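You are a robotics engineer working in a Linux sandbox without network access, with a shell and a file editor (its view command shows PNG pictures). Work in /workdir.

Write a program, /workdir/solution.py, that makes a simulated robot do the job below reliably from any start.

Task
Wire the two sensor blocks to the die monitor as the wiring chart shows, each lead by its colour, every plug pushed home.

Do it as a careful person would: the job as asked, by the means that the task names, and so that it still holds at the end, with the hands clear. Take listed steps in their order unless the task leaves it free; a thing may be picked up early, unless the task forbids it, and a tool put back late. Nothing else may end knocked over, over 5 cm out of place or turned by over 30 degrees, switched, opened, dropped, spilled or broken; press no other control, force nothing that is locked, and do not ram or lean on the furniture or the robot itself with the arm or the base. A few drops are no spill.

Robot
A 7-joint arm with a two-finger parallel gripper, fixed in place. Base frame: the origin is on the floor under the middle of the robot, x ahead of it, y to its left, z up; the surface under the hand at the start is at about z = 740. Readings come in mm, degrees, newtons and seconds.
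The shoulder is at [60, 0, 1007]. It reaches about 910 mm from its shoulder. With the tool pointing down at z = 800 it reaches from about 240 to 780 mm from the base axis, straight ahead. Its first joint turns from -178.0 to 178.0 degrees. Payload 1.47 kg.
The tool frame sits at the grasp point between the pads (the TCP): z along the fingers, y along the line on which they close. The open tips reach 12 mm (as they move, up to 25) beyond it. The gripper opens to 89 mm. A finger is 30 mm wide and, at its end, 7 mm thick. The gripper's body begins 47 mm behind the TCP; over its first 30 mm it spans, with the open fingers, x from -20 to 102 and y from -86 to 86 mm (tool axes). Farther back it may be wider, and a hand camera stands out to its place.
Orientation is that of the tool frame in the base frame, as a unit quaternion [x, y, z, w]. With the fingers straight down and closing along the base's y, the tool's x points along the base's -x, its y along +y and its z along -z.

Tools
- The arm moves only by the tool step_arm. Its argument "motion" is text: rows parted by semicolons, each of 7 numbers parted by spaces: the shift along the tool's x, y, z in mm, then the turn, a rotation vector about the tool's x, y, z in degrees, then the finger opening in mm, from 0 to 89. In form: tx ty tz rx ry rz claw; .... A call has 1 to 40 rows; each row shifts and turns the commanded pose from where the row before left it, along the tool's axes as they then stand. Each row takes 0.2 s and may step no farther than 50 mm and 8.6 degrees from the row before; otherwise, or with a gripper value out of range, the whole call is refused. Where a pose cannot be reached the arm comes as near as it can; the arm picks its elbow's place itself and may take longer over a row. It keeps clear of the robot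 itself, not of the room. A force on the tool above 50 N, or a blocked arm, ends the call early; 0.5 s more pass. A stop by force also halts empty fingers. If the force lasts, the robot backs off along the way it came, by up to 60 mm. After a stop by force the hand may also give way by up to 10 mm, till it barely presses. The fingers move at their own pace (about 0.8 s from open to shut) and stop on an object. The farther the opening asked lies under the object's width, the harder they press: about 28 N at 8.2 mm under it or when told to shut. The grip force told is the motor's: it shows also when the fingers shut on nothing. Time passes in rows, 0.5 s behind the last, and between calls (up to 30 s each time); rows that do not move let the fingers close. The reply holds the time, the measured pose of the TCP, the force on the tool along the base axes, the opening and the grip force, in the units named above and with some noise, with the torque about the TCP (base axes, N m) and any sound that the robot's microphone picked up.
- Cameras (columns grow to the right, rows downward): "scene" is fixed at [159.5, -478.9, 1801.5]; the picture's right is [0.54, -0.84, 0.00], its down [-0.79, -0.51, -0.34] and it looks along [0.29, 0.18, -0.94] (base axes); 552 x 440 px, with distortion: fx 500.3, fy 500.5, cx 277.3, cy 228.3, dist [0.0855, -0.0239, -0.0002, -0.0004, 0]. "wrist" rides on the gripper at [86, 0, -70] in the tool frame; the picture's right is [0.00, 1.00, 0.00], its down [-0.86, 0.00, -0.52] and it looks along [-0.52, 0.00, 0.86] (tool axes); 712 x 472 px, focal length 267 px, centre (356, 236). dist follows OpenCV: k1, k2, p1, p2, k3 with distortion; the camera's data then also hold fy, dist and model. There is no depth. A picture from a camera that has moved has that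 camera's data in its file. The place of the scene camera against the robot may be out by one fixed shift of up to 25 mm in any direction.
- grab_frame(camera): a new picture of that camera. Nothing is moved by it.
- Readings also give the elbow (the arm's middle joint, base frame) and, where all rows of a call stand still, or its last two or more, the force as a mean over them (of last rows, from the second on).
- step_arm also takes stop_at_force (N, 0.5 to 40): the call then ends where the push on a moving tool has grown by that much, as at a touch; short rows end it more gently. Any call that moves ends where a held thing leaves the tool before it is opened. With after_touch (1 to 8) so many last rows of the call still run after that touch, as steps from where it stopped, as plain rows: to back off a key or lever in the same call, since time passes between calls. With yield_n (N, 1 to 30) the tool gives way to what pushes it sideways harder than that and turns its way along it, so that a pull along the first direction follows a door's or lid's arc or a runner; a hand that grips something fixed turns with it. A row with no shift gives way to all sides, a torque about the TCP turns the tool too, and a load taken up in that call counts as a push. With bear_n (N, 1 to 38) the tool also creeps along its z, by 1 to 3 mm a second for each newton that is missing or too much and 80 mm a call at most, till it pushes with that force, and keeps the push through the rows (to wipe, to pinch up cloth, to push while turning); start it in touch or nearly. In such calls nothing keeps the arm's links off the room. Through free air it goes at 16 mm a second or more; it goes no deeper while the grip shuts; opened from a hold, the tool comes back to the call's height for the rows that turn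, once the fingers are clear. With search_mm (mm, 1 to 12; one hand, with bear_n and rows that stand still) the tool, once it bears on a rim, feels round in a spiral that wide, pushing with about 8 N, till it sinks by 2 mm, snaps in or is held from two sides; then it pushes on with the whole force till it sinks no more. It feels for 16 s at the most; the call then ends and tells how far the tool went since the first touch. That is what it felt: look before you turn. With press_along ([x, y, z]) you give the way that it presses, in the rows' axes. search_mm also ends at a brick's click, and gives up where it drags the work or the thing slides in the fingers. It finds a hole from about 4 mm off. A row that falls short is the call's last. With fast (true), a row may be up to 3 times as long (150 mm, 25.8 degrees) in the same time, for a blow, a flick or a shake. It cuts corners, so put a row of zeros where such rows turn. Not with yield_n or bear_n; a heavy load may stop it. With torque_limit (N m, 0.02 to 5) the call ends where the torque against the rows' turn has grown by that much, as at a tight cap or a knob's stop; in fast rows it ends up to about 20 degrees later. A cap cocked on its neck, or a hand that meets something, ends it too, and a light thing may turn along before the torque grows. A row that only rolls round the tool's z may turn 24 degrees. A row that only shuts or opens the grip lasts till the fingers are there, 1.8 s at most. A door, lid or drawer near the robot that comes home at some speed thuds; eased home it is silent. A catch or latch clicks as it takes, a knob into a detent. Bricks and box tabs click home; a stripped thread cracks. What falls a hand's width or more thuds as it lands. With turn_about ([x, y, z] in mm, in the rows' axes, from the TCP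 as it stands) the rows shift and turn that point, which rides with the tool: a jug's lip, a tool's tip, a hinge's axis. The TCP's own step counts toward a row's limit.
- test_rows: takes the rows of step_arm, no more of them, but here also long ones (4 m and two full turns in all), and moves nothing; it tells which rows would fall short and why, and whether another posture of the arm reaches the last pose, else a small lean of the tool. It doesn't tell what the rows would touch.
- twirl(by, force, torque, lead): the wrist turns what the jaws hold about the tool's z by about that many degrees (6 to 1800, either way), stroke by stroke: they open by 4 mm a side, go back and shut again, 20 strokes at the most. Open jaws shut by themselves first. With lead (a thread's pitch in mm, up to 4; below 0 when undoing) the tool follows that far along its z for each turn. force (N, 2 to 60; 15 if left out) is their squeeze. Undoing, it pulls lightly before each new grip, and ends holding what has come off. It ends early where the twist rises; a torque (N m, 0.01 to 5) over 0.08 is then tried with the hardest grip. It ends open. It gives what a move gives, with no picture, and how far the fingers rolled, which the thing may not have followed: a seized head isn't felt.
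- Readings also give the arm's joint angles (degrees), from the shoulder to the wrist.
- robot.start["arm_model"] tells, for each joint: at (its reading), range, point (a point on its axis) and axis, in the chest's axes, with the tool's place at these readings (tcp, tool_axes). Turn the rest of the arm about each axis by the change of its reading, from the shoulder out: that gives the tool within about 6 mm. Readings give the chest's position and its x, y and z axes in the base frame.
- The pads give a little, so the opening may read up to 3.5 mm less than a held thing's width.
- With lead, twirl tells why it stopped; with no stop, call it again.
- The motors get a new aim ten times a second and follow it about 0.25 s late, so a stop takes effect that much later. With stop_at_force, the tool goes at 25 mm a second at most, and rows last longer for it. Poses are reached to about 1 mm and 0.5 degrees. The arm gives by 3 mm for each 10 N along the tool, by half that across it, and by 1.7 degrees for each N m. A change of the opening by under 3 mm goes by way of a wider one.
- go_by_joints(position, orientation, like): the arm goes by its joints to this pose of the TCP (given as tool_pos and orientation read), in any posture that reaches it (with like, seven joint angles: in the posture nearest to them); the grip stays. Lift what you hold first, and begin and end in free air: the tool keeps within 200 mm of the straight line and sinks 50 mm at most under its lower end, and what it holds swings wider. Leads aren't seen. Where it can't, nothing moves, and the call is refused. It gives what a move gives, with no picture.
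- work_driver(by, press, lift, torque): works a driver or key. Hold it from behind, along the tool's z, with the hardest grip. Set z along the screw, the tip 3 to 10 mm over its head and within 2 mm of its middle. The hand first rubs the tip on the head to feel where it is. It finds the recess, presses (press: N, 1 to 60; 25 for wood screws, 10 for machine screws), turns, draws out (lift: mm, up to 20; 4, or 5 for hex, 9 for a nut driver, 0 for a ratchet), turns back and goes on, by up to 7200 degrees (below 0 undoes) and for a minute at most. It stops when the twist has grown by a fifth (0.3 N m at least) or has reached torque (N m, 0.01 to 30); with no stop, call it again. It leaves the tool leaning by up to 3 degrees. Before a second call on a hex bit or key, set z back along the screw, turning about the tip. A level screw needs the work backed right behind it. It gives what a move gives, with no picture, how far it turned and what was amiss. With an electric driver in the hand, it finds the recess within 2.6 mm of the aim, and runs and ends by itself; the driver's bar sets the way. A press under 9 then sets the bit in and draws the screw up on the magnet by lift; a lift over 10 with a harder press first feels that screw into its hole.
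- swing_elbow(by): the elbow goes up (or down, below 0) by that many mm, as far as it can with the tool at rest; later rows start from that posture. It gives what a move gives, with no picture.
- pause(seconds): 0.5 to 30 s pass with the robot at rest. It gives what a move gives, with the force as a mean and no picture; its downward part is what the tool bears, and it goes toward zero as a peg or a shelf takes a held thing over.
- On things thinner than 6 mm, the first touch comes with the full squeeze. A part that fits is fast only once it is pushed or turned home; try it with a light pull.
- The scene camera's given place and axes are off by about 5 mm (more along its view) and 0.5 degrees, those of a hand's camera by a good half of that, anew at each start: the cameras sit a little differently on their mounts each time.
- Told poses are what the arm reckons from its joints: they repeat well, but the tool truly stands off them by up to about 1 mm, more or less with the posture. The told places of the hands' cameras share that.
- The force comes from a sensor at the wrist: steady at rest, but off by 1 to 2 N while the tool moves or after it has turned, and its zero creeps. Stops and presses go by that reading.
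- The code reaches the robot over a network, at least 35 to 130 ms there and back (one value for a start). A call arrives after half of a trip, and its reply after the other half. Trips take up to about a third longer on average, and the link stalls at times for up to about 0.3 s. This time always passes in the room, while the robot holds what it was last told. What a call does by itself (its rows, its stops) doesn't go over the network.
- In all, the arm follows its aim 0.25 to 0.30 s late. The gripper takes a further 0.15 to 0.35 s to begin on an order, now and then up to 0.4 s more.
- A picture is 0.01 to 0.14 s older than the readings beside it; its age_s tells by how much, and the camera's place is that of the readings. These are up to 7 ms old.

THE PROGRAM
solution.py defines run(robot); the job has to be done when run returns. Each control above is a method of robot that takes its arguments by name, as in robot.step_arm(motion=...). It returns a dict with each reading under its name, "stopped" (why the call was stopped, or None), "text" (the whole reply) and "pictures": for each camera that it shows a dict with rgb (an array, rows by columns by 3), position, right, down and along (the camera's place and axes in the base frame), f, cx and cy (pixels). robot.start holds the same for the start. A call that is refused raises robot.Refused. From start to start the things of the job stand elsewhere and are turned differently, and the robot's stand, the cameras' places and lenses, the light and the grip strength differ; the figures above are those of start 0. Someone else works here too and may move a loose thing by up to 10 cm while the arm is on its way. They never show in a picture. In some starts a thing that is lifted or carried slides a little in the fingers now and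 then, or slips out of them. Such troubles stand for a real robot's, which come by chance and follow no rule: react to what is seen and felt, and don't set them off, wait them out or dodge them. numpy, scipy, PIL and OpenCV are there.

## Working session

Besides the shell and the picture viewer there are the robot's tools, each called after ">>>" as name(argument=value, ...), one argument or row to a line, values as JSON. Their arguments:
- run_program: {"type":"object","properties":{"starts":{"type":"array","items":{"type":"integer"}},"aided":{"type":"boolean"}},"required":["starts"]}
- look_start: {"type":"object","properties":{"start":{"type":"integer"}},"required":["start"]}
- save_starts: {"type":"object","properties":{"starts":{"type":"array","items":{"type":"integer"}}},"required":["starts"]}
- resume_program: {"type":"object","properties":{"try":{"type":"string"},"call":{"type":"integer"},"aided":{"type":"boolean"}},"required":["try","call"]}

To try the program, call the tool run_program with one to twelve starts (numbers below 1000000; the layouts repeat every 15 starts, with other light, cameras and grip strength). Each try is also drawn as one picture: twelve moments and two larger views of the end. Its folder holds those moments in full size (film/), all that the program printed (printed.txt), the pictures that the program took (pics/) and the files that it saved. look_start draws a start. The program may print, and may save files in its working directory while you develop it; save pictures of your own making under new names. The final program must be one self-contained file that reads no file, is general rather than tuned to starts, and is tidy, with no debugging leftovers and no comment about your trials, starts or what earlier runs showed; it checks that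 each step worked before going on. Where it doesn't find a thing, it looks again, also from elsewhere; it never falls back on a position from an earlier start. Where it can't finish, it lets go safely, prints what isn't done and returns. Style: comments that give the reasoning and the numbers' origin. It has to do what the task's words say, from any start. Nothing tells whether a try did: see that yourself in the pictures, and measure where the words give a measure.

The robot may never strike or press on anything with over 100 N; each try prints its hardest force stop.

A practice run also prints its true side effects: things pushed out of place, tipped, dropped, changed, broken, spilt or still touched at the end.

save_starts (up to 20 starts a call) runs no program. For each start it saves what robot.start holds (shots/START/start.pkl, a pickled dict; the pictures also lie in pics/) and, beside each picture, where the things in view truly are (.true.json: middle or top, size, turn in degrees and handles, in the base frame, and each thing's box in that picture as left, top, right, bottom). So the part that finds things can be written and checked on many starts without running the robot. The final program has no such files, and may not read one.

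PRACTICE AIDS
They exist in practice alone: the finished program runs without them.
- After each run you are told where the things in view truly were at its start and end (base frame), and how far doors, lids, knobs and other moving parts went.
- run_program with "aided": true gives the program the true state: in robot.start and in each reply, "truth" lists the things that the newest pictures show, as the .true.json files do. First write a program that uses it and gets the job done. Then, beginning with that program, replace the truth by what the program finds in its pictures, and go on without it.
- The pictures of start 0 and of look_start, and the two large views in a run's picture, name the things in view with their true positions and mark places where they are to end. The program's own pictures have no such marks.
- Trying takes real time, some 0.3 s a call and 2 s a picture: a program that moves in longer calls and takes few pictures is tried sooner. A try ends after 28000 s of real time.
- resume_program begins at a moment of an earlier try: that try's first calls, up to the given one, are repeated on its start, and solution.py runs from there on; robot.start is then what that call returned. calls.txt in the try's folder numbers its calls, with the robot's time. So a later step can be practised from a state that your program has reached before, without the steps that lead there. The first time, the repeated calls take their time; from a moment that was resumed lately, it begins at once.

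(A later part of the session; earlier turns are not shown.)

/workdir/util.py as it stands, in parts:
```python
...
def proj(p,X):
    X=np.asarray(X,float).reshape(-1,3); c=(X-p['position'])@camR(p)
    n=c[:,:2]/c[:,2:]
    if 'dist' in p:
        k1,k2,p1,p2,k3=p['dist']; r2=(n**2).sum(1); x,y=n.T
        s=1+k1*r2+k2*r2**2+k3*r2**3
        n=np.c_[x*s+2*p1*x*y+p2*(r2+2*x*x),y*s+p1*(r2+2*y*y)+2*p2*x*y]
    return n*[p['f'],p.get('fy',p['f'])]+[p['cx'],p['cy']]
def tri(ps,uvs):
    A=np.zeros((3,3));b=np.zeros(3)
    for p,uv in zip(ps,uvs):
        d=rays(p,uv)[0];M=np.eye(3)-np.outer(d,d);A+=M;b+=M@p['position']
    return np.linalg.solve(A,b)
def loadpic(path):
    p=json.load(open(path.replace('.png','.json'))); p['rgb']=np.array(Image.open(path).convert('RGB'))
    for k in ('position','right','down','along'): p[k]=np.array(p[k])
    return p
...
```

View /workdir/v/a.png

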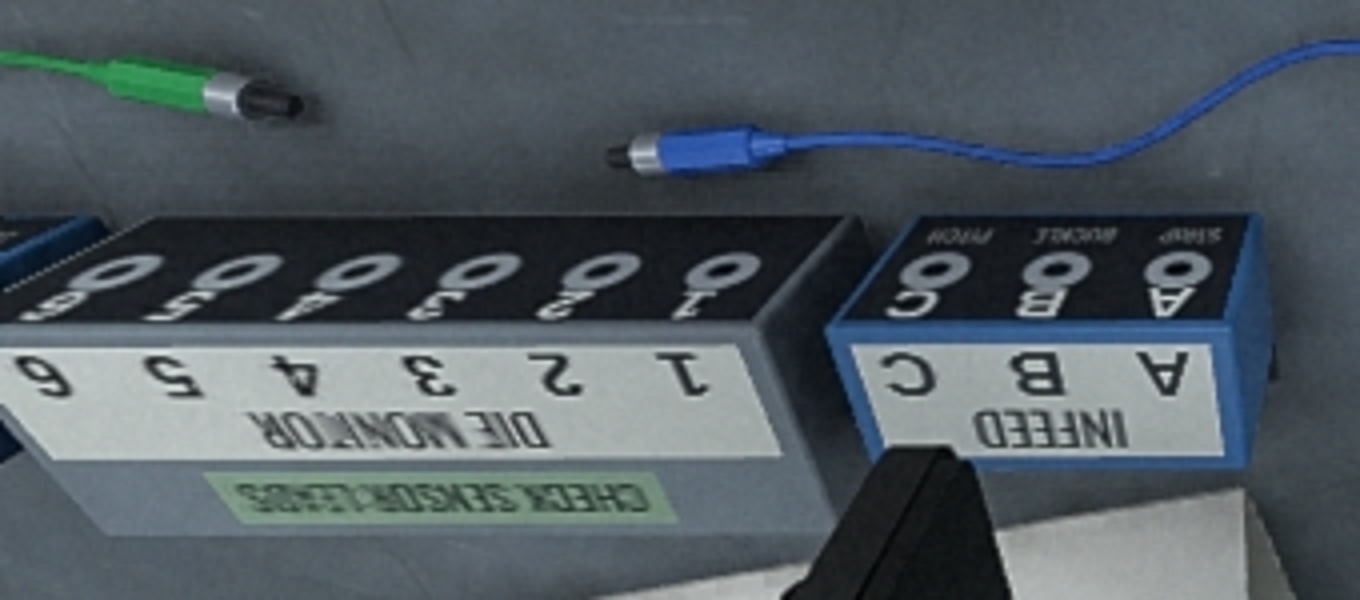

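```bash
cd /workdir; cat > base.py <<'E'
import numpy as np, cv2, time, pickle
from scipy.spatial.transform import Rotation as Rot
def toolR(yaw, tilt=0.0):
    # fingers down; -x of tool points along yaw; tilt>0 leans the fingers forward
    R0=np.diag([-1.,1,-1])
    return Rot.from_euler('z',yaw,degrees=True).as_matrix()@Rot.from_euler('y',-tilt,degrees=True).as_matrix()@R0
class Arm:
    def __init__(s,robot):
        s.r=robot; s.take(robot.start); s.claw=s.last['opening']
    def take(s,rep):
        s.last=rep; s.p=np.array(rep['tool_pos']); s.R=Rot.from_quat(rep['orientation']).as_matrix(); return rep
    def rows(s,p0,R0,p1,R1,claw,step=40,turn=8):
        rv=Rot.from_matrix(R0.T@R1).as_rotvec(degrees=True)
        n=int(max(1,np.ceil(np.linalg.norm(p1-p0)/step),np.ceil(np.linalg.norm(rv)/turn)))
        out=[];R=R0
        for i in range(n):
            t=R.T@(p1-p0)/n; out.append([*t,*(rv/n),claw]); R=R@Rot.from_rotvec(rv/n,degrees=True).as_matrix()
        return out
    def send(s,rows,**k):
        return s.take(s.r.step_arm(motion='; '.join(' '.join(f'{v:.3f}' for v in r) for r in rows),**k))
    def move(s,p,R=None,claw=None,step=40,turn=8,**k):
        if claw is not None: s.claw=claw
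        return s.send(s.rows(s.p,s.R,np.array(p,float),s.R if R is None else R,s.claw,step,turn),**k)
    def joints(s,p,R,**k):
        return s.take(s.r.go_by_joints(position=[float(v) for v in p],orientation=[float(v) for v in Rot.from_matrix(R).as_quat()],**k))
def show(tag,rep):
    print('##',tag,list(rep.keys()),list(rep.get('pictures',{}) or {})); print(rep['text'])
E
cat > ex1.py <<'E'
def run(robot):
    a=Arm(robot)
    print([m for m in dir(robot) if not m.startswith('_')])
    show('m',a.move([440,0,950]))
    show('g',robot.grab_frame(camera='wrist'))
    show('m',a.move([480,-40,840],toolR(0)))
    robot.grab_frame(camera='wrist')
    show('m',a.move([480,-40,800],toolR(0),claw=20))
    robot.grab_frame(camera='wrist')
    show('m',a.move([440,-40,900],toolR(0),claw=89))
    print(robot.test_rows(motion='0 -300 0 0 0 0 89'))
    show('m',a.move([440,-240,900],toolR(0),claw=89))
    robot.grab_frame(camera='wrist')
    show('j',a.joints([440,-240,900],toolR(0),like=[-30,0,0,90,0,90,150]))
    robot.grab_frame(camera='wrist')
    show('m',a.move([440,-400,1000],toolR(0,25),claw=89))
    robot.grab_frame(camera='wrist')
    show('m',a.move([388,-200,850],toolR(-85),claw=30))
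    robot.grab_frame(camera='wrist')
    show('m',a.move([388,-196,780],toolR(-85),claw=30))
    robot.grab_frame(camera='wrist')
    show('m',a.move([388,-196,749],toolR(-85),claw=30,step=10))
    robot.grab_frame(camera='wrist')
    show('m',a.move(a.p,claw=0))
    robot.grab_frame(camera='wrist')
    robot.grab_frame(camera='scene')
    show('m',a.move(a.p+[0,0,50]))
    robot.grab_frame(camera='wrist')
    robot.grab_frame(camera='scene')
E
cat base.py ex1.py > solution.py
```

```text
(no output)
```

>>> run_program(
  starts=[0],
  aided=true,
)

```text
start 0: the program ran to its end; ended at 24 s after 26 calls; force stops 0; side effects: none; picture: runs/002_start0/film.png
truly, at the start (base frame, mm): yellow sensor lead middle [372.0, -24.0, 743.0]; yellow plug middle [357.0, 154.0, 747.0], turned 5.0 degrees; yellow plug middle [388.0, -202.0, 747.0], turned -175.0 degrees; red sensor lead middle [440.0, 10.0, 743.0]; red plug middle [448.0, 189.0, 747.0], turned -3.0 degrees; red plug middle [431.0, -168.0, 747.0], turned 177.0 degrees; blue sensor lead middle [523.0, 7.0, 743.0]; blue plug middle [508.0, 185.0, 747.0], turned 5.0 degrees; blue plug middle [538.0, -172.0, 747.0], turned -175.0 degrees; white sensor lead middle [467.0, -551.0, 744.0]; white plug middle [405.0, -383.0, 748.0], turned 19.0 degrees; white plug middle [529.0, -718.0, 747.0], turned -160.0 degrees; orange sensor lead middle [436.0, -423.0, 743.0]; orange plug middle [427.0, -244.0, 747.0], turned 3.0 degrees; orange plug middle [446.0, -601.0, 747.0], turned -177.0 degrees; green sensor lead middle [485.0, -496.0, 745.0]
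truly, at the end (base frame, mm): yellow sensor lead middle [372.0, -24.0, 743.0]; yellow plug middle [357.0, 154.0, 747.0], turned 5.0 degrees; yellow plug middle [388.0, -202.0, 747.0], turned -175.0 degrees; red sensor lead middle [440.0, 10.0, 743.0]; red plug middle [431.0, -168.0, 747.0], turned 177.0 degrees; blue sensor lead middle [523.0, 7.0, 743.0]; blue plug middle [508.0, 185.0, 747.0], turned 5.0 degrees; blue plug middle [538.0, -172.0, 747.0], turned -175.0 degrees; white sensor lead middle [467.0, -551.0, 744.0]; white plug middle [405.0, -383.0, 748.0], turned 19.0 degrees; white plug middle [529.0, -718.0, 747.0], turned -160.0 degrees; orange sensor lead middle [436.0, -423.0, 743.0]; orange plug middle [427.0, -244.0, 747.0], turned 3.0 degrees; orange plug middle [446.0, -601.0, 747.0], turned -177.0 degrees; green sensor lead middle [485.0, -496.0, 745.0]; green plug middle [515.0, -321.0, 747.0], turned -12.0 degrees
t of reach, approached as far as the arm can: row 1 (row 1: joint 7 at its end (1 is at the shoulder); short by 33.0 mm and 1.0 degrees)
joints allow a turn about the tool's z of: [0.0, -350.0]
chest position: [-0.1, -0.1, 1007.0]
chest axes: [[1.0, 0.0, 0.0], [0.0, 1.0, 0.0], [0.0, 0.0, 1.0]]
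## m ['stopped', 'text', 'time', 'tool_pos', 'orientation', 'force', 'moment', 'opening', 'gripper_force', 'joint angles', 'elbow', 'out of reach, approached as far as the arm can', "joints allow a turn about the tool's z of", 'chest position', 'chest axes', 'truth', 'pictures'] []
time: 21.8
tool_pos: [388.6, -205.7, 841.6]
orientation: [0.659, 0.752, 0.002, 0.006]
force: [-1.6, 0.7, 1.9]
moment: [-0.11, -0.26, 0.0]
opening: 29.4
gripper_force: 0.0
joint angles: [42.6, 117.7, -114.3, 137.1, 94.3, 125.7, 175.6]
elbow: [290.9, 147.2, 889.9]
out of reach, approached as far as the arm can: row 2 (row 2: joint 2, 7 at its end (1 is at the shoulder); short by 10.0 mm and 1.0 degrees)
joints allow a turn about the tool's z of: [0.0, -350.0]
chest position: [-0.1, -0.1, 1007.0]
chest axes: [[1.0, 0.0, 0.0], [0.0, 1.0, 0.0], [0.0, 0.0, 1.0]]
## m ['stopped', 'text', 'time', 'tool_pos', 'orientation', 'force', 'mean force', 'moment', 'opening', 'gripper_force', 'joint angles', 'elbow', "joints allow a turn about the tool's z of", 'chest position', 'chest axes', 'truth', 'pictures'] []
time: 23.0
tool_pos: [388.3, -205.7, 840.8]
orientation: [0.659, 0.752, 0.002, 0.005]
force: [-2.0, 1.2, 1.7]
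mean force: [-1.97, 1.0, 1.56]
moment: [-0.16, -0.3, 0.0]
opening: 0.0
gripper_force: 23.2
joint angles: [42.6, 117.7, -114.2, 137.1, 94.4, 125.7, 175.6]
elbow: [290.9, 147.2, 889.9]
joints allow a turn about the tool's z of: [0.0, -350.0]
chest position: [-0.1, -0.1, 1007.0]
chest axes: [[1.0, 0.0, 0.0], [0.0, 1.0, 0.0], [0.0, 0.0, 1.0]]
## m ['stopped', 'text', 'time', 'tool_pos', 'orientation', 'force', 'moment', 'opening', 'gripper_force', 'joint angles', 'elbow', "joints allow a turn about the tool's z of", 'chest position', 'chest axes', 'truth', 'pictures'] []
time: 24.1
tool_pos: [388.2, -205.1, 891.3]
orientation: [0.659, 0.752, 0.004, 0.005]
force: [-2.0, 1.2, 1.3]
moment: [-0.18, -0.29, 0.0]
opening: 0.0
gripper_force: 22.5
joint angles: [43.4, 102.9, -116.9, 133.5, 81.6, 118.1, 173.5]
elbow: [302.9, 165.9, 964.8]
joints allow a turn about the tool's z of: [0.0, -360.0]
chest position: [-0.2, -0.1, 1007.0]
chest axes: [[1.0, 0.0, 0.0001], [0.0, 1.0, 0.0], [-0.0001, 0.0, 1.0]]
```

```bash
cd /workdir; ls -R runs/002_start0 | head -80; cat runs/002_start0/calls.txt; grep -v chest runs/002_start0/printed.txt | head -150
```

```text
runs/002_start0:
calls.txt
film
film.png
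pics
printed.txt
solution.py

runs/002_start0/film:
00_0s.png
01_6s.png
02_6s.png
03_14s.png
04_14s.png
05_20s.png
06_20s.png
07_23s.png
08_23s.png
09_24s.png
10_24s.png
11_24s.png

runs/002_start0/pics:
000_scene.json
000_scene.png
000_wrist.json
000_wrist.png
002_wrist.json
002_wrist.png
004_wrist.json
004_wrist.png
006_wrist.json
006_wrist.png
011_wrist.json
011_wrist.png
014_wrist.json
014_wrist.png
016_wrist.json
016_wrist.png
019_wrist.json
019_wrist.png
021_wrist.json
021_wrist.png
023_wrist.json
023_wrist.png
025_wrist.json
025_wrist.png
026_scene.json
026_scene.png
028_wrist.json
028_wrist.png
029_scene.json
029_scene.png
1 1.2 s step_arm
2 1.2 s grab_frame
3 2.8 s step_arm
4 2.9 s grab_frame
5 3.8 s step_arm
6 3.9 s grab_frame
7 5.6 s step_arm
8 5.6 s test_rows
9 7.2 s step_arm
10 7.2 s grab_frame
11 14.3 s go_by_joints
12 14.3 s grab_frame
13 15.9 s step_arm
14 15.9 s grab_frame
15 19.9 s step_arm
16 20.0 s grab_frame
17 20.8 s step_arm
18 20.8 s grab_frame
19 21.8 s step_arm
20 21.8 s grab_frame
21 23.0 s step_arm
22 23.1 s grab_frame
23 23.1 s grab_frame
24 24.1 s step_arm
25 24.1 s grab_frame
26 24.2 s grab_frame
['Refused', 'start']
time: 1.2
tool_pos: [439.6, 0.0, 949.7]
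orientation: [-0.001, 1.0, 0.001, -0.001]
force: [0.0, -0.1, 0.5]
moment: [0.01, 0.0, 0.01]
opening: 88.7
gripper_force: 0.1
joint angles: [48.4, -22.9, -44.4, 135.9, -17.8, 62.2, -165.2]
elbow: [35.0, -83.9, 1292.0]
joints allow a turn about the tool's z of: [360.0, -40.0]
## g ['stopped', 'text', 'taken', 'truth', 'pictures'] ['wrist']
taken
time: 2.8
tool_pos: [479.9, -40.7, 840.4]
orientation: [0.0, 1.0, -0.001, 0.001]
force: [0.1, 0.0, -0.2]
moment: [-0.02, 0.01, 0.0]
opening: 88.7
gripper_force: 0.0
joint angles: [97.1, -11.1, -102.5, 136.8, -16.5, 41.8, -173.1]
elbow: [119.1, -61.1, 1292.2]
joints allow a turn about the tool's z of: [350.0, -30.0]
time: 3.8
tool_pos: [480.6, -39.4, 799.7]
orientation: [0.001, 1.0, 0.0, -0.003]
force: [-0.1, 0.1, 0.0]
moment: [0.0, -0.03, 0.0]
opening: 25.1
gripper_force: 2.4
joint angles: [108.5, -20.3, -115.0, 136.8, -30.3, 38.6, -163.2]
elbow: [144.2, -101.0, 1274.0]
joints allow a turn about the tool's z of: [360.0, -30.0]
time: 5.6
tool_pos: [439.3, -40.1, 900.1]
orientation: [0.0, 1.0, 0.0, 0.002]
force: [0.3, 0.2, 0.1]
moment: [-0.03, 0.04, 0.0]
opening: 88.7
gripper_force: 0.1
joint angles: [63.1, -29.4, -65.3, 139.7, -31.9, 57.7, -160.8]
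elbow: [45.9, -133.1, 1273.1]
joints allow a turn about the tool's z of: [360.0, -30.0]
{'stopped': None, 'text': 'every row is in reach', 'every row is in reach': '', 'truth': [{'name': 'yellow sensor lead', 'centre': [372.0, -24.0, 743.0], 'corners': [[360.0, 120.0, 747.0], [385.0, -168.0, 747.0], [385.0, -168.0, 747.0], [360.0, 120.0, 747.0]], 'top_z': 747.0}, {'name': 'yellow plug', 'centre': [357.0, 154.0, 747.0], 'size': [15.0, 15.0, 52.0], 'yaw': 5.0, 'tilt': 91, 'foot_top_z': [739.0, 755.0]}, {'name': 'yellow plug', 'centre': [388.0, -202.0, 747.0], 'size': [15.0, 15.0, 52.0], 'yaw': -175.0, 'tilt': 91, 'foot_top_z': [739.0, 756.0]}, {'name': 'red sensor lead', 'centre': [440.0, 10.0, 743.0], 'corners': [[447.0, 155.0, 747.0], [433.0, -134.0, 747.0], [433.0, -134.0, 747.0], [447.0, 155.0, 747.0]], 'top_z': 747.0}, {'name': 'red plug', 'centre': [448.0, 189.0, 747.0], 'size': [15.0, 15.0, 52.0], 'yaw': -3.0, 'tilt': 91, 'foot_top_z': [739.0, 755.0]}, {'name': 'red plug', 'centre': [431.0, -168.0, 747.0], 'size': [15.0, 15.0, 52.0], 'yaw': 177.0, 'tilt': 91, 'foot_top_z': [739.0, 756.0]}, {'name': 'blue sensor lead', 'centre': [523.0, 7.0, 743.0], 'corners': [[511.0, 151.0, 747.0], [535.0, -138.0, 747.0], [535.0, -138.0, 747.0], [511.0, 151.0, 747.0]], 'top_z': 747.0}, {'name': 'blue plug', 'centre': [508.0, 185.0, 747.0], 'size': [15.0, 15.0, 52.0], 'yaw': 5.0, 'tilt': 91, 'foot_top_z': [739.0, 755.0]}, {'name': 'blue plug', 'centre': [538.0, -172.0, 747.0], 'size': [15.0, 15.0, 52.0], 'yaw': -175.0, 'tilt': 91, 'foot_top_z': [739.0, 756.0]}, {'name': 'white sensor lead', 'centre': [467.0, -551.0, 744.0], 'corners': [[417.0, -415.0, 748.0], [518.0, -686.0, 747.0], [518.0, -686.0, 747.0], [417.0, -415.0, 748.0]], 'top_z': 748.0}, {'name': 'white plug', 'centre': [405.0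, -383.0, 748.0], 'size': [15.0, 15.0, 52.0], 'yaw': 19.0, 'tilt': 89, 'foot_top_z': [740.0, 756.0]}, {'name': 'white plug', 'centre': [529.0, -718.0, 747.0], 'size': [15.0, 15.0, 52.0], 'yaw': -160.0, 'tilt': 91, 'foot_top_z': [739.0, 756.0]}, {'name': 'orange sensor lead', 'centre': [436.0, -423.0, 743.0], 'corners': [[429.0, -278.0, 747.0], [444.0, -568.0, 747.0], [444.0, -568.0, 747.0], [429.0, -278.0, 747.0]], 'top_z': 747.0}, {'name': 'orange plug', 'centre': [427.0, -244.0, 747.0], 'size': [15.0, 15.0, 52.0], 'yaw': 3.0, 'tilt': 91, 'foot_top_z': [739.0, 756.0]}, {'name': 'orange plug', 'centre': [446.0, -601.0, 747.0], 'size': [15.0, 15.0, 52.0], 'yaw': -177.0, 'tilt': 91, 'foot_top_z': [739.0, 756.0]}, {'name': 'green sensor lead', 'centre': [485.0, -496.0, 745.0], 'corners': [[449.0, -638.0, 747.0], [449.0, -638.0, 747.0], [508.0, -354.0, 747.0], [508.0, -354.0, 747.0]], 'top_z': 747.0}], 'pictures': {}}
time: 7.2
tool_pos: [439.8, -240.4, 900.0]
orientation: [0.0, 1.0, 0.002, 0.002]
force: [0.2, -0.2, 0.3]
moment: [0.03, 0.03, -0.01]
opening: 88.7
gripper_force: 0.0
joint angles: [66.0, -51.1, -83.6, 123.4, -53.3, 73.9, -173.7]
elbow: [15.9, -226.0, 1195.1]
joints allow a turn about the tool's z of: [360.0, -10.0]
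time: 14.3
tool_pos: [440.1, -239.9, 899.8]
orientation: [0.002, 1.0, 0.0, -0.001]
force: [0.0, -0.5, 0.4]
moment: [0.07, 0.0, 0.0]
opening: 88.7
gripper_force: 0.1
joint angles: [-8.4, 1.0, -23.9, 127.6, 0.5, 51.6, 147.6]
elbow: [109.2, -29.1, 1299.2]
time: 15.9
tool_pos: [440.2, -399.9, 1000.1]
orientation: [-0.003, 0.977, 0.001, 0.215]
force: [0.0, 0.4, 0.5]
moment: [-0.04, 0.01, -0.02]
opening: 88.7
gripper_force: 0.0
joint angles: [-20.4, 5.0, -33.7, 112.2, 29.1, 52.1, 110.4]
elbow: [113.8, -50.9, 1295.1]
joints allow a turn about the tool's z of: [60.0, -280.0]
time: 19.9
tool_pos: [391.6, -205.6, 854.3]
orientation: [0.659, 0.752, -0.002, 0.011]
force: [-1.6, 1.0, 1.5]
moment: [-0.13, -0.25, 0.01]
opening: 29.4
gripper_force: 0.1
joint angles: [47.1, 105.3, -110.9, 136.2, 86.7, 114.4, 175.6]
elbow: [292.1, 176.9, 948.1]
out of reach, approached as far as the arm can: row 12 (row 12: joint 7 at its end (1 is at the shoulder); short by 8.0 mm and 3.0 degrees)
joints allow a turn about the tool's z of: [0.0, -350.0]
time: 20.8
tool_pos: [390.1, -205.9, 849.4]
orientation: [0.659, 0.752, 0.001, 0.01]
force: [-1.8, 0.5, 1.8]
moment: [-0.07, -0.26, 0.0]
opening: 29.4
gripper_force: 0.0
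joint angles: [45.6, 109.7, -111.9, 136.6, 89.4, 118.4, 175.3]
elbow: [292.0, 167.9, 926.1]
out of reach, approached as far as the arm can: row 1 (row 1: joint 7 at its end (1 is at the shoulder); short by 33.0 mm and 1.0 degrees)
joints allow a turn about the tool's z of: [0.0, -350.0]
time: 21.8
tool_pos: [388.6, -205.7, 841.6]
orientation: [0.659, 0.752, 0.002, 0.006]
force: [-1.6, 0.7, 1.9]
moment: [-0.11, -0.26, 0.0]
opening: 29.4
gripper_force: 0.0
joint angles: [42.6, 117.7, -114.3, 137.1, 94.3, 125.7, 175.6]
elbow: [290.9, 147.2, 889.9]
out of reach, approached as far as the arm can: row 2 (row 2: joint 2, 7 at its end (1 is at the shoulder); short by 10.0 mm and 1.0 degrees)
joints allow a turn about the tool's z of: [0.0, -350.0]
time: 23.0
tool_pos: [388.3, -205.7, 840.8]
orientation: [0.659, 0.752, 0.002, 0.005]
force: [-2.0, 1.2, 1.7]
mean force: [-1.97, 1.0, 1.56]
moment: [-0.16, -0.3, 0.0]
opening: 0.0
gripper_force: 23.2
joint angles: [42.6, 117.7, -114.2, 137.1, 94.4, 125.7, 175.6]
elbow: [290.9, 147.2, 889.9]
joints allow a turn about the tool's z of: [0.0, -350.0]
time: 24.1
tool_pos: [388.2, -205.1, 891.3]
orientation: [0.659, 0.752, 0.004, 0.005]
force: [-2.0, 1.2, 1.3]
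moment: [-0.18, -0.29, 0.0]
opening: 0.0
gripper_force: 22.5
joint angles: [43.4, 102.9, -116.9, 133.5, 81.6, 118.1, 173.5]
elbow: [302.9, 165.9, 964.8]
joints allow a turn about the tool's z of: [0.0, -360.0]
```

View /workdir/runs/002_start0/film.png

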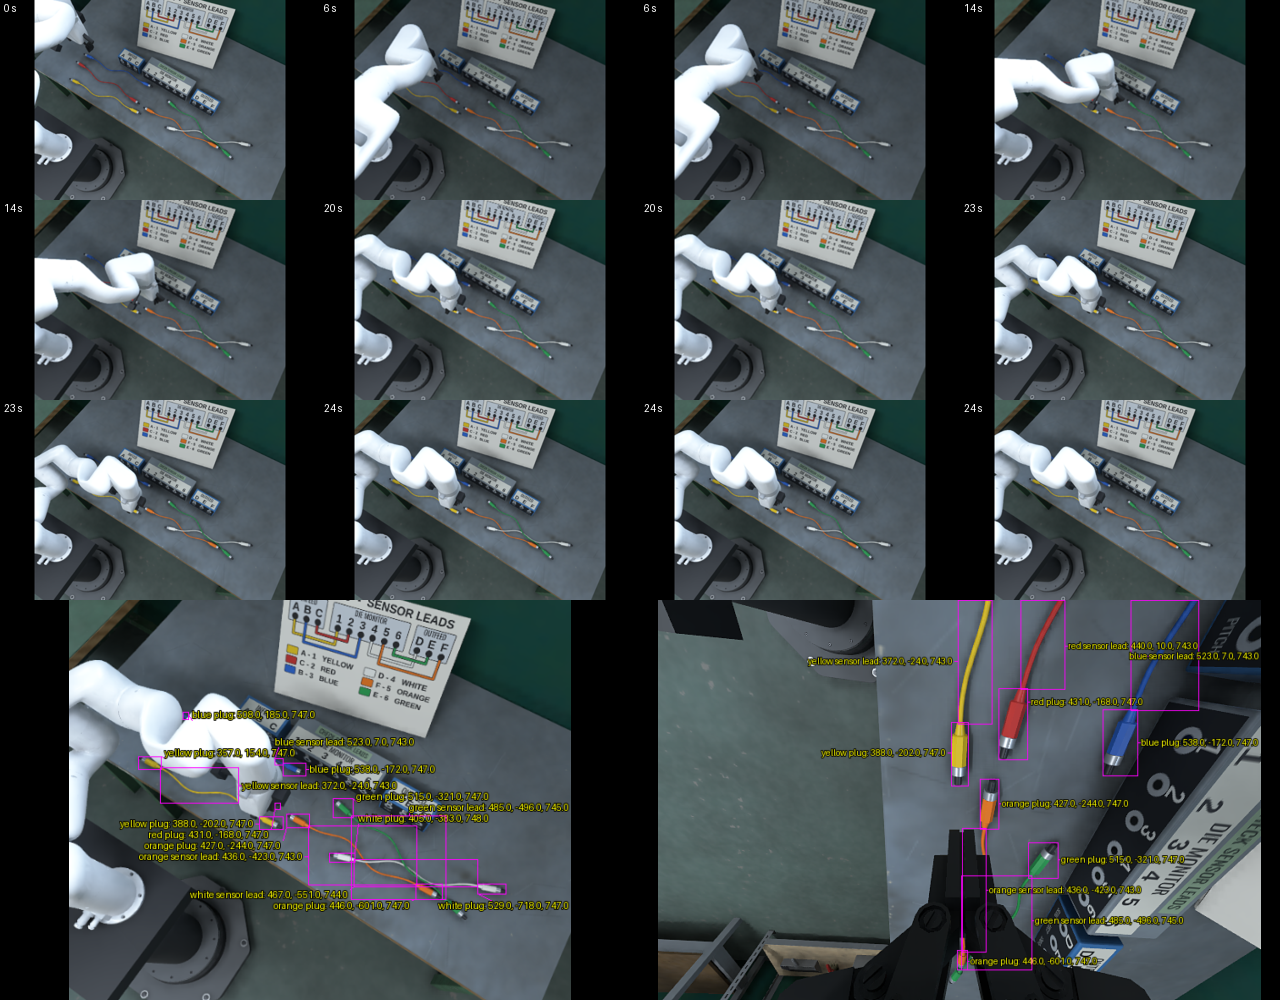

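```bash
cd /workdir; cat >> util.py <<'E'
def sheet(paths,out,cols=2,s=1):
    ims=[Image.open(p).convert('RGB') if isinstance(p,str) else Image.fromarray(p) for p in paths]
    ims=[i.resize((int(i.width*s),int(i.height*s)),Image.BICUBIC) for i in ims]
    w=max(i.width for i in ims);h=max(i.height for i in ims)
    im=Image.new('RGB',(w*cols,h*((len(ims)+cols-1)//cols)))
    for k,i in enumerate(ims): im.paste(i,(w*(k%cols),h*(k//cols)))
    im.save(out)
E
python -c "
from util import *
sheet([f'runs/002_start0/pics/{n:03d}_wrist.png' for n in (2,4,6,11,16,23)],'v/a.png')"
```

```text
(no output)
```

View /workdir/v/a.png

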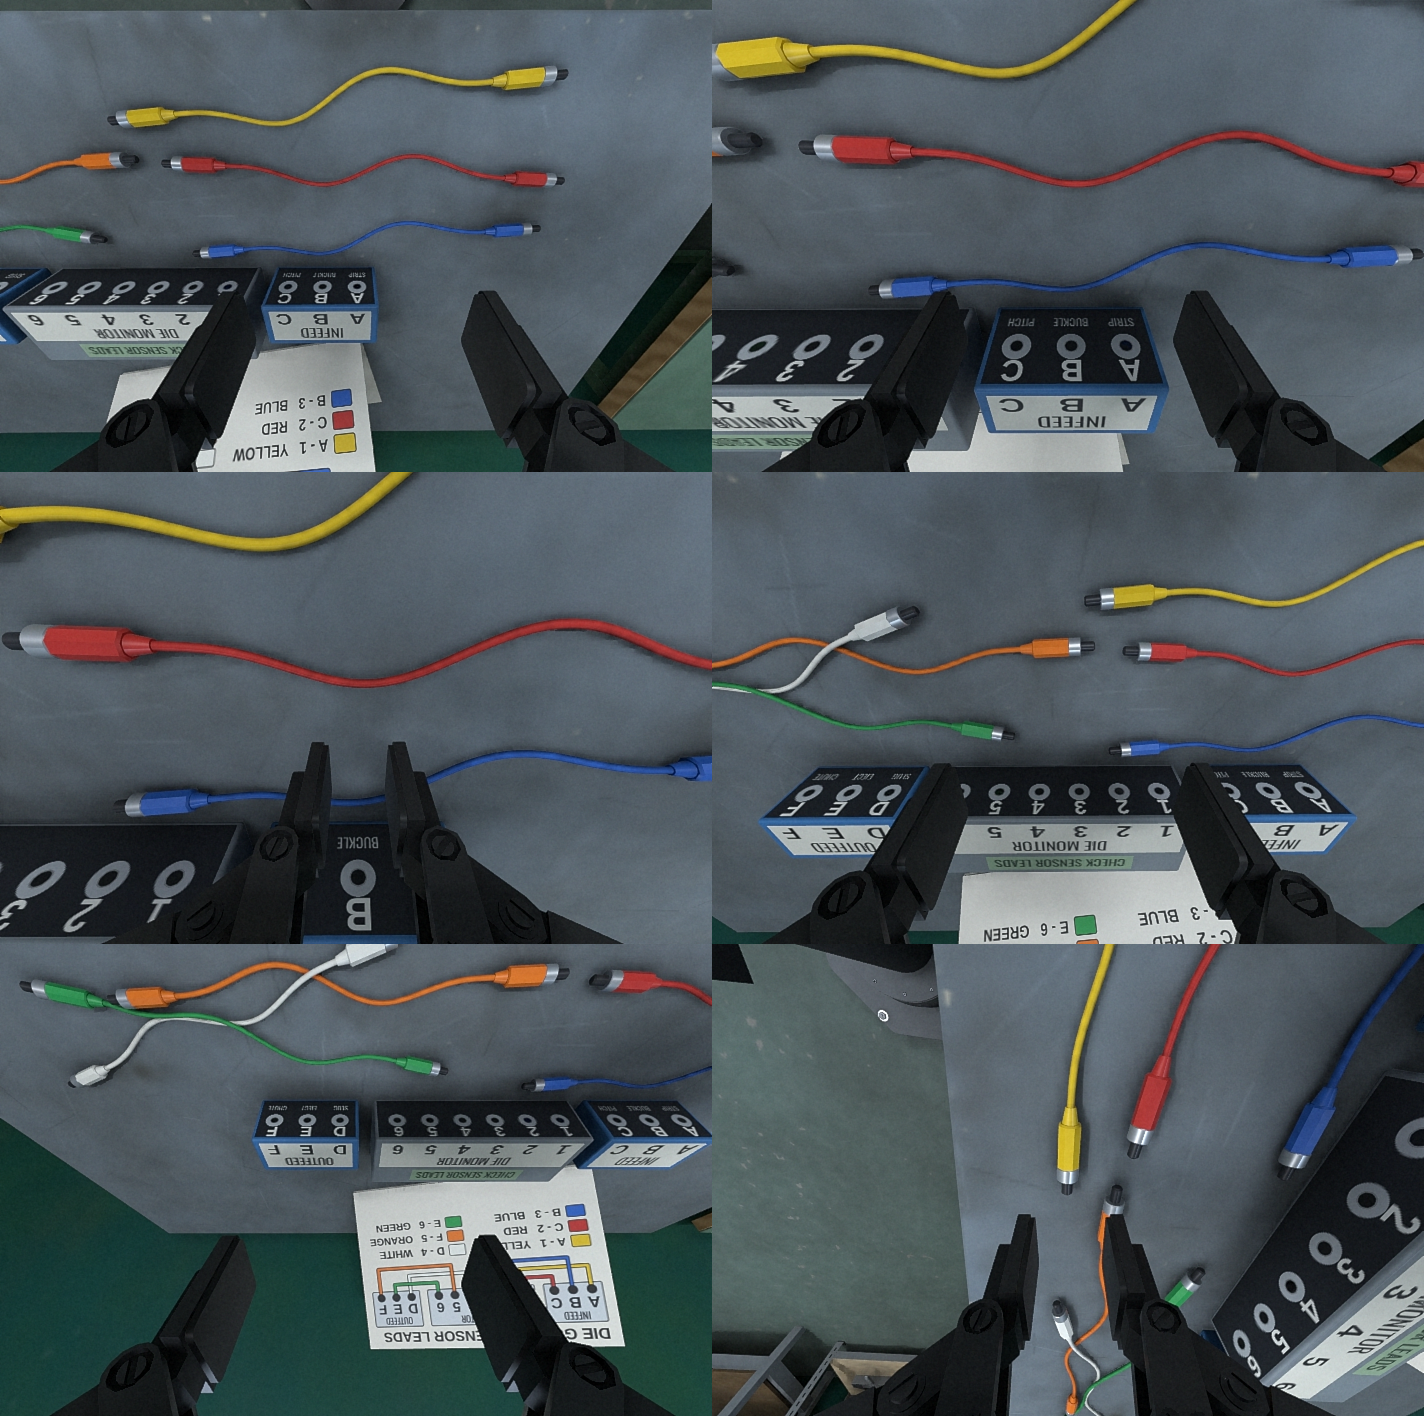

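```bash
cd /workdir; python - <<'E'
from util import *
P={n:loadpic(f'runs/002_start0/pics/{n:03d}_wrist.png') for n in (0,2,4,6,11,14,16,23,25,28)}
for n in P: print(n,P[n]['position'],P[n]['along'],P[n]['f'])
# rectify onto plane x=X
def rect(p,o,ex,ey,w,h,s):
    g=np.stack(np.meshgrid(np.arange(w*s)/s,np.arange(h*s)/s),-1).reshape(-1,2)
    X=o+g[:,:1]*ex+g[:,1:]*ey
    uv=proj(p,X).reshape(h*s,w*s,2).astype(np.float32)
    return cv2.remap(p['rgb'],uv[...,0],uv[...,1],cv2.INTER_CUBIC)
print(tri([P[2],P[4],P[6]],[(322,287),(1071-712,346),(357,880-472)]))
print(tri([P[2],P[4],P[11]],[(357,287),(1126-712,346),(1308-712,794-472)]))
print(tri([P[2],P[4],P[6]],[(227,287),(869-712,346),(176,878-472)]))
E
```

```text
0 [ 368.1   82.2 1079. ] [ 0.5161  0.001  -0.8565] 267.0
2 [ 3.5250e+02 -3.0000e-01  1.0201e+03] [ 0.5154  0.0021 -0.857 ] 267.0
4 [392.6 -40.3 910.9] [ 0.5184 -0.0013 -0.8551] 267.0
6 [393.7 -39.7 870.5] [ 0.5119  0.     -0.8591] 267.0
11 [ 352.2 -240.7  970.2] [ 0.5197  0.0031 -0.8543] 267.0
14 [ 352.8 -239.4  970.5] [ 0.5158 -0.001  -0.8567] 267.0
16 [ 331.5 -400.2 1027.7] [ 0.8282  0.0043 -0.5604] 267.0
23 [ 375.2 -120.   910.9] [ 0.0777 -0.516  -0.853 ] 267.0
25 [ 375.2 -120.   910.6] [ 0.0776 -0.5156 -0.8533] 267.0
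28 [ 375.1 -119.5  961.5] [ 0.079  -0.5146 -0.8538] 267.0
[560.76102049 -38.82651972 787.30763775]
[564.42155348   1.75140697 785.16046838]
[ 534.07256665 -139.51905383  807.09363218]
```

```bash
cd /workdir; cat >> util.py <<'E'
def rect(p,o,ex,ey,w,h,s):
    g=np.stack(np.meshgrid(np.arange(int(w*s))/s,np.arange(int(h*s))/s),-1).reshape(-1,2)
    X=np.array(o,float)+g[:,:1]*np.array(ex)+g[:,1:]*np.array(ey)
    uv=proj(p,X).reshape(int(h*s),int(w*s),2).astype(np.float32)
    return cv2.remap(p['rgb'],uv[...,0],uv[...,1],cv2.INTER_CUBIC)
E
python - <<'E'
from util import *
P={n:loadpic(f'runs/002_start0/pics/{n:03d}_wrist.png') for n in (0,2,4,6,11,14,16,23,25,28)}
ims=[rect(P[n],(563,40,840),(0,-1,0),(0,0,-1),580,110,3) for n in (2,4,6,11,16)]
sheet(ims,'v/a.png',1)
E
```

```text
(no output)
```

View /workdir/v/a.png

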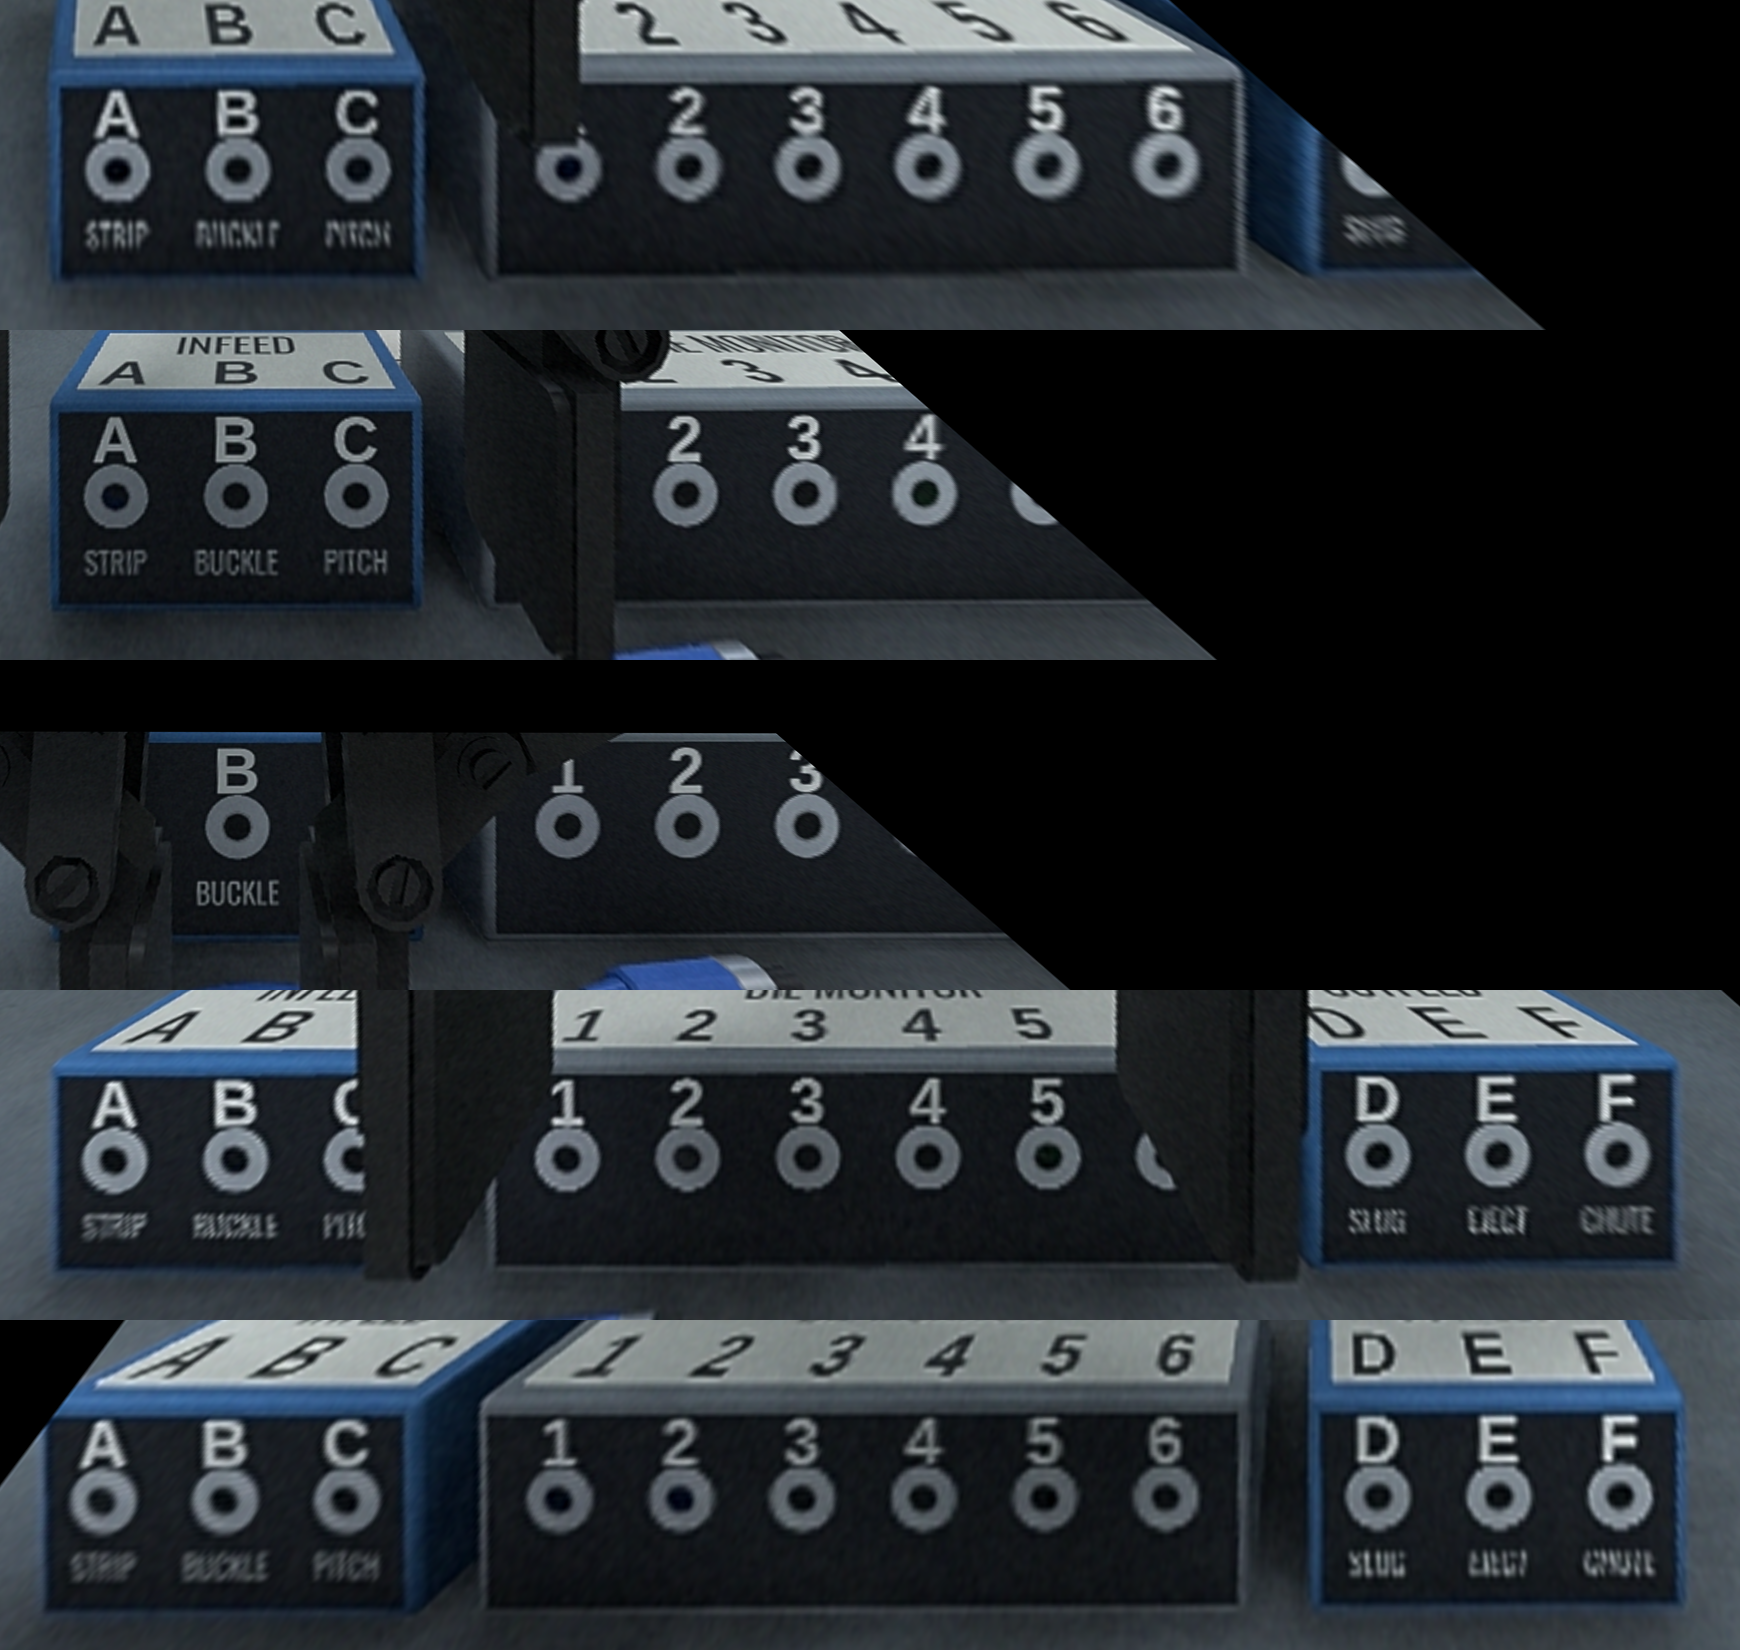

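```bash
cd /workdir; cat > base.py <<'E'
import numpy as np, cv2, time, pickle
from scipy.spatial.transform import Rotation as Rot
def toolR(h, tilt=0.0, roll=0.0):
    # fingers down; +x of tool (camera side) points along heading h; tilt>0 leans the fingers forward
    return (Rot.from_euler('z',h,degrees=True)*Rot.from_euler('x',roll,degrees=True)*Rot.from_euler('y',-tilt,degrees=True)).as_matrix()@np.diag([1.,-1,-1])
class Arm:
    def __init__(s,robot):
        s.r=robot; s.take(robot.start); s.claw=s.last['opening']; s.cp,s.cR=s.p,s.R
    def take(s,rep):
        s.last=rep; s.p=np.array(rep['tool_pos']); s.R=Rot.from_quat(rep['orientation']).as_matrix(); return rep
    def rows(s,p0,R0,p1,R1,claw,step=40,turn=8):
        rv=Rot.from_matrix(R0.T@R1).as_rotvec(degrees=True)
        n=int(max(1,np.ceil(np.linalg.norm(p1-p0)/step),np.ceil(np.linalg.norm(rv)/turn)))
        out=[];R=R0
        for i in range(n):
            t=R.T@(p1-p0)/n; out.append([*t,*(rv/n),claw]); R=R@Rot.from_rotvec(rv/n,degrees=True).as_matrix()
        return out
    def send(s,rows,**k):
        return s.take(s.r.step_arm(motion='; '.join(' '.join(f'{v:.3f}' for v in r) for r in rows),**k))
    def move(s,p,R=None,claw=None,step=40,turn=8,still=0,**k):
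        if claw is not None: s.claw=claw
        return s.send(s.rows(s.p,s.R,np.array(p,float),s.R if R is None else R,s.claw,step,turn)+[[0]*6+[s.claw]]*still,**k)
    def joints(s,p,R,**k):
        return s.take(s.r.go_by_joints(position=[float(v) for v in p],orientation=[float(v) for v in Rot.from_matrix(R).as_quat()],**k))
T0=time.time()
def show(tag,rep):
    print('##',tag,'real %.1f'%(time.time()-T0),' | '.join(l for l in rep['text'].split('\n') if not l.startswith(('chest','joints allow'))))
def plugs(rep):
    for t in rep.get('truth',[]):
        if 'plug' in t['name']: print('    ',t['name'],t['centre'],t['yaw'],t['tilt'])
E
cat > ex2.py <<'E'
def run(robot):
    a=Arm(robot)
    def pic(c='wrist'):
        r=robot.grab_frame(camera=c); print('   pic real %.1f'%(time.time()-T0)); return r
    show('j',a.joints([450,0,1000],toolR(0),like=[0,0,0,110,0,70,0]))
    pic()
    show('m',a.move([420,-60,900],toolR(0,50),still=2)); pic()
    show('m',a.move([420,-250,900],toolR(0,50),still=2)); pic()
    show('m',a.move([420,-420,900],toolR(0,50),still=2)); pic()
    show('m',a.move([400,-250,830],toolR(0,40),still=2)); pic()
    show('m',a.move([470,-250,880],toolR(-80,0),still=2)); pic()
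    show('m',a.move([470,-250,880],toolR(80,0),still=2)); pic()
    show('m',a.move([388,-200,850],toolR(0),claw=30))
    show('m',a.move([388,-200,850],toolR(-85),claw=30,still=2)); pic()
    show('m',a.move([387.7,-198,790],toolR(-85),claw=30,still=2)); pic()
    show('m',a.move([387.7,-198,755],toolR(-85),claw=30,step=2,stop_at_force=5)); pic()
    show('m',a.move(a.p+[0,0,2],toolR(-85),claw=30,still=2)); pic()
    show('close',a.move(a.p,claw=0,still=3)); plugs(pic())
    show('m',a.move(a.p+[0,0,50],still=2)); plugs(pic())
    show('m',a.move([480,-150,820],toolR(0),still=2,step=20)); plugs(pic()); pic('scene')
    show('m',a.move([520,-149.5,803],toolR(0),still=2,step=20)); plugs(pic()); 
E
cat base.py ex2.py > solution.py
```

```text
(no output)
```

>>> run_program(
  starts=[0],
  aided=true,
)

```text
start 0: the program ran to its end; ended at 42 s after 32 calls; force stops 0; side effects: dg yellow lead b is still touched; picture: runs/003_start0/film.png
truly, at the start (base frame, mm): yellow sensor lead middle [372.0, -24.0, 743.0]; yellow plug middle [357.0, 154.0, 747.0], turned 5.0 degrees; yellow plug middle [388.0, -202.0, 747.0], turned -175.0 degrees; red sensor lead middle [440.0, 10.0, 743.0]; red plug middle [448.0, 189.0, 747.0], turned -3.0 degrees; red plug middle [431.0, -168.0, 747.0], turned 177.0 degrees; blue sensor lead middle [523.0, 7.0, 743.0]; blue plug middle [508.0, 185.0, 747.0], turned 5.0 degrees; blue plug middle [538.0, -172.0, 747.0], turned -175.0 degrees; white sensor lead middle [467.0, -551.0, 744.0]; white plug middle [405.0, -383.0, 748.0], turned 19.0 degrees; white plug middle [529.0, -718.0, 747.0], turned -160.0 degrees; orange sensor lead middle [436.0, -423.0, 743.0]; orange plug middle [427.0, -244.0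, 747.0], turned 3.0 degrees; orange plug middle [446.0, -601.0, 747.0], turned -177.0 degrees; green sensor lead middle [485.0, -496.0, 745.0]
truly, at the end (base frame, mm): yellow sensor lead middle [401.0, -47.0, 757.0]; yellow plug middle [355.0, 122.0, 747.0], turned 8.0 degrees; yellow plug middle [524.0, -150.0, 783.0], turned -90.0 degrees; red sensor lead middle [440.0, 10.0, 743.0]; red plug middle [448.0, 189.0, 747.0], turned -3.0 degrees; red plug middle [431.0, -168.0, 747.0], turned 177.0 degrees; blue sensor lead middle [523.0, 7.0, 743.0]; blue plug middle [538.0, -172.0, 747.0], turned -175.0 degrees; white sensor lead middle [467.0, -551.0, 744.0]; white plug middle [405.0, -383.0, 748.0], turned 19.0 degrees; white plug middle [529.0, -718.0, 747.0], turned -160.0 degrees; orange sensor lead middle [436.0, -423.0, 743.0]; orange plug middle [427.0, -244.0, 747.0], turned 3.0 degrees; orange plug middle [446.0, -601.0, 747.0], turned -177.0 degrees; green sensor lead middle [485.0, -496.0, 745.0]; green plug middle [515.0, -321.0, 747.0], turned -12.0 degrees
plug [446.0, -601.0, 747.0] -177.0 91
## m real 31.1 time: 36.6 | tool_pos: [388.3, -197.9, 817.2] | orientation: [0.737, -0.676, 0.001, 0.002] | force: [0.1, 0.0, -0.4] | mean force: [-0.27, 0.17, -0.31] | moment: [0.0, 0.02, 0.0] | opening: 14.9 | gripper_force: 27.1 | joint angles: [44.4, -3.4, -75.9, 146.0, -6.0, 35.0, 58.5] | elbow: [92.0, -38.9, 1299.9]
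   pic real 32.0
     yellow plug [357.0, 152.0, 747.0] 8.0 91
     yellow plug [389.0, -202.0, 798.0] -175.0 91
     red plug [448.0, 189.0, 747.0] -3.0 91
     red plug [431.0, -168.0, 747.0] 177.0 91
     blue plug [508.0, 185.0, 747.0] 5.0 91
     blue plug [538.0, -172.0, 747.0] -175.0 91
     white plug [405.0, -383.0, 748.0] 19.0 89
     white plug [529.0, -718.0, 747.0] -160.0 91
     orange plug [427.0, -244.0, 747.0] 3.0 91
     orange plug [446.0, -601.0, 747.0] -177.0 91
## m real 36.8 time: 39.9 | tool_pos: [480.2, -149.5, 819.9] | orientation: [1.0, -0.001, 0.001, -0.001] | force: [0.8, -0.5, -0.7] | mean force: [0.89, -0.44, -0.8] | moment: [0.08, 0.12, -0.01] | opening: 14.9 | gripper_force: 27.9 | joint angles: [29.6, 13.8, -49.3, 132.5, 16.7, 39.5, -31.8] | elbow: [169.0, 16.0, 1282.9]
   pic real 38.1
     yellow plug [354.0, 129.0, 747.0] -1.0 90
     yellow plug [484.0, -150.0, 801.0] -90.0 91
     red plug [448.0, 189.0, 747.0] -3.0 91
     red plug [431.0, -168.0, 747.0] 177.0 91
     blue plug [508.0, 185.0, 747.0] 5.0 91
     blue plug [538.0, -172.0, 747.0] -175.0 91
     white plug [405.0, -383.0, 748.0] 19.0 89
     white plug [529.0, -718.0, 747.0] -160.0 91
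     orange plug [427.0, -244.0, 747.0] 3.0 91
     orange plug [446.0, -601.0, 747.0] -177.0 91
   pic real 38.7
## m real 40.5 time: 41.5 | tool_pos: [520.0, -149.4, 803.0] | orientation: [1.0, 0.002, 0.002, -0.001] | force: [0.8, -0.6, -1.1] | mean force: [1.06, -0.31, -1.07] | moment: [0.09, 0.11, -0.02] | opening: 14.9 | gripper_force: 27.9 | joint angles: [26.0, 23.8, -45.0, 124.2, 25.9, 41.4, -36.8] | elbow: [212.9, 33.1, 1260.2]
   pic real 41.4
     yellow plug [355.0, 122.0, 747.0] 8.0 90
     yellow plug [524.0, -150.0, 783.0] -90.0 91
     red plug [431.0, -168.0, 747.0] 177.0 91
     blue plug [508.0, 185.0, 747.0] 5.0 91
     blue plug [538.0, -172.0, 747.0] -175.0 91
     white plug [405.0, -383.0, 748.0] 19.0 89
     white plug [529.0, -718.0, 747.0] -160.0 91
     orange plug [427.0, -244.0, 747.0] 3.0 91
     orange plug [446.0, -601.0, 747.0] -177.0 91
     green plug [515.0, -321.0, 747.0] -12.0 91
```

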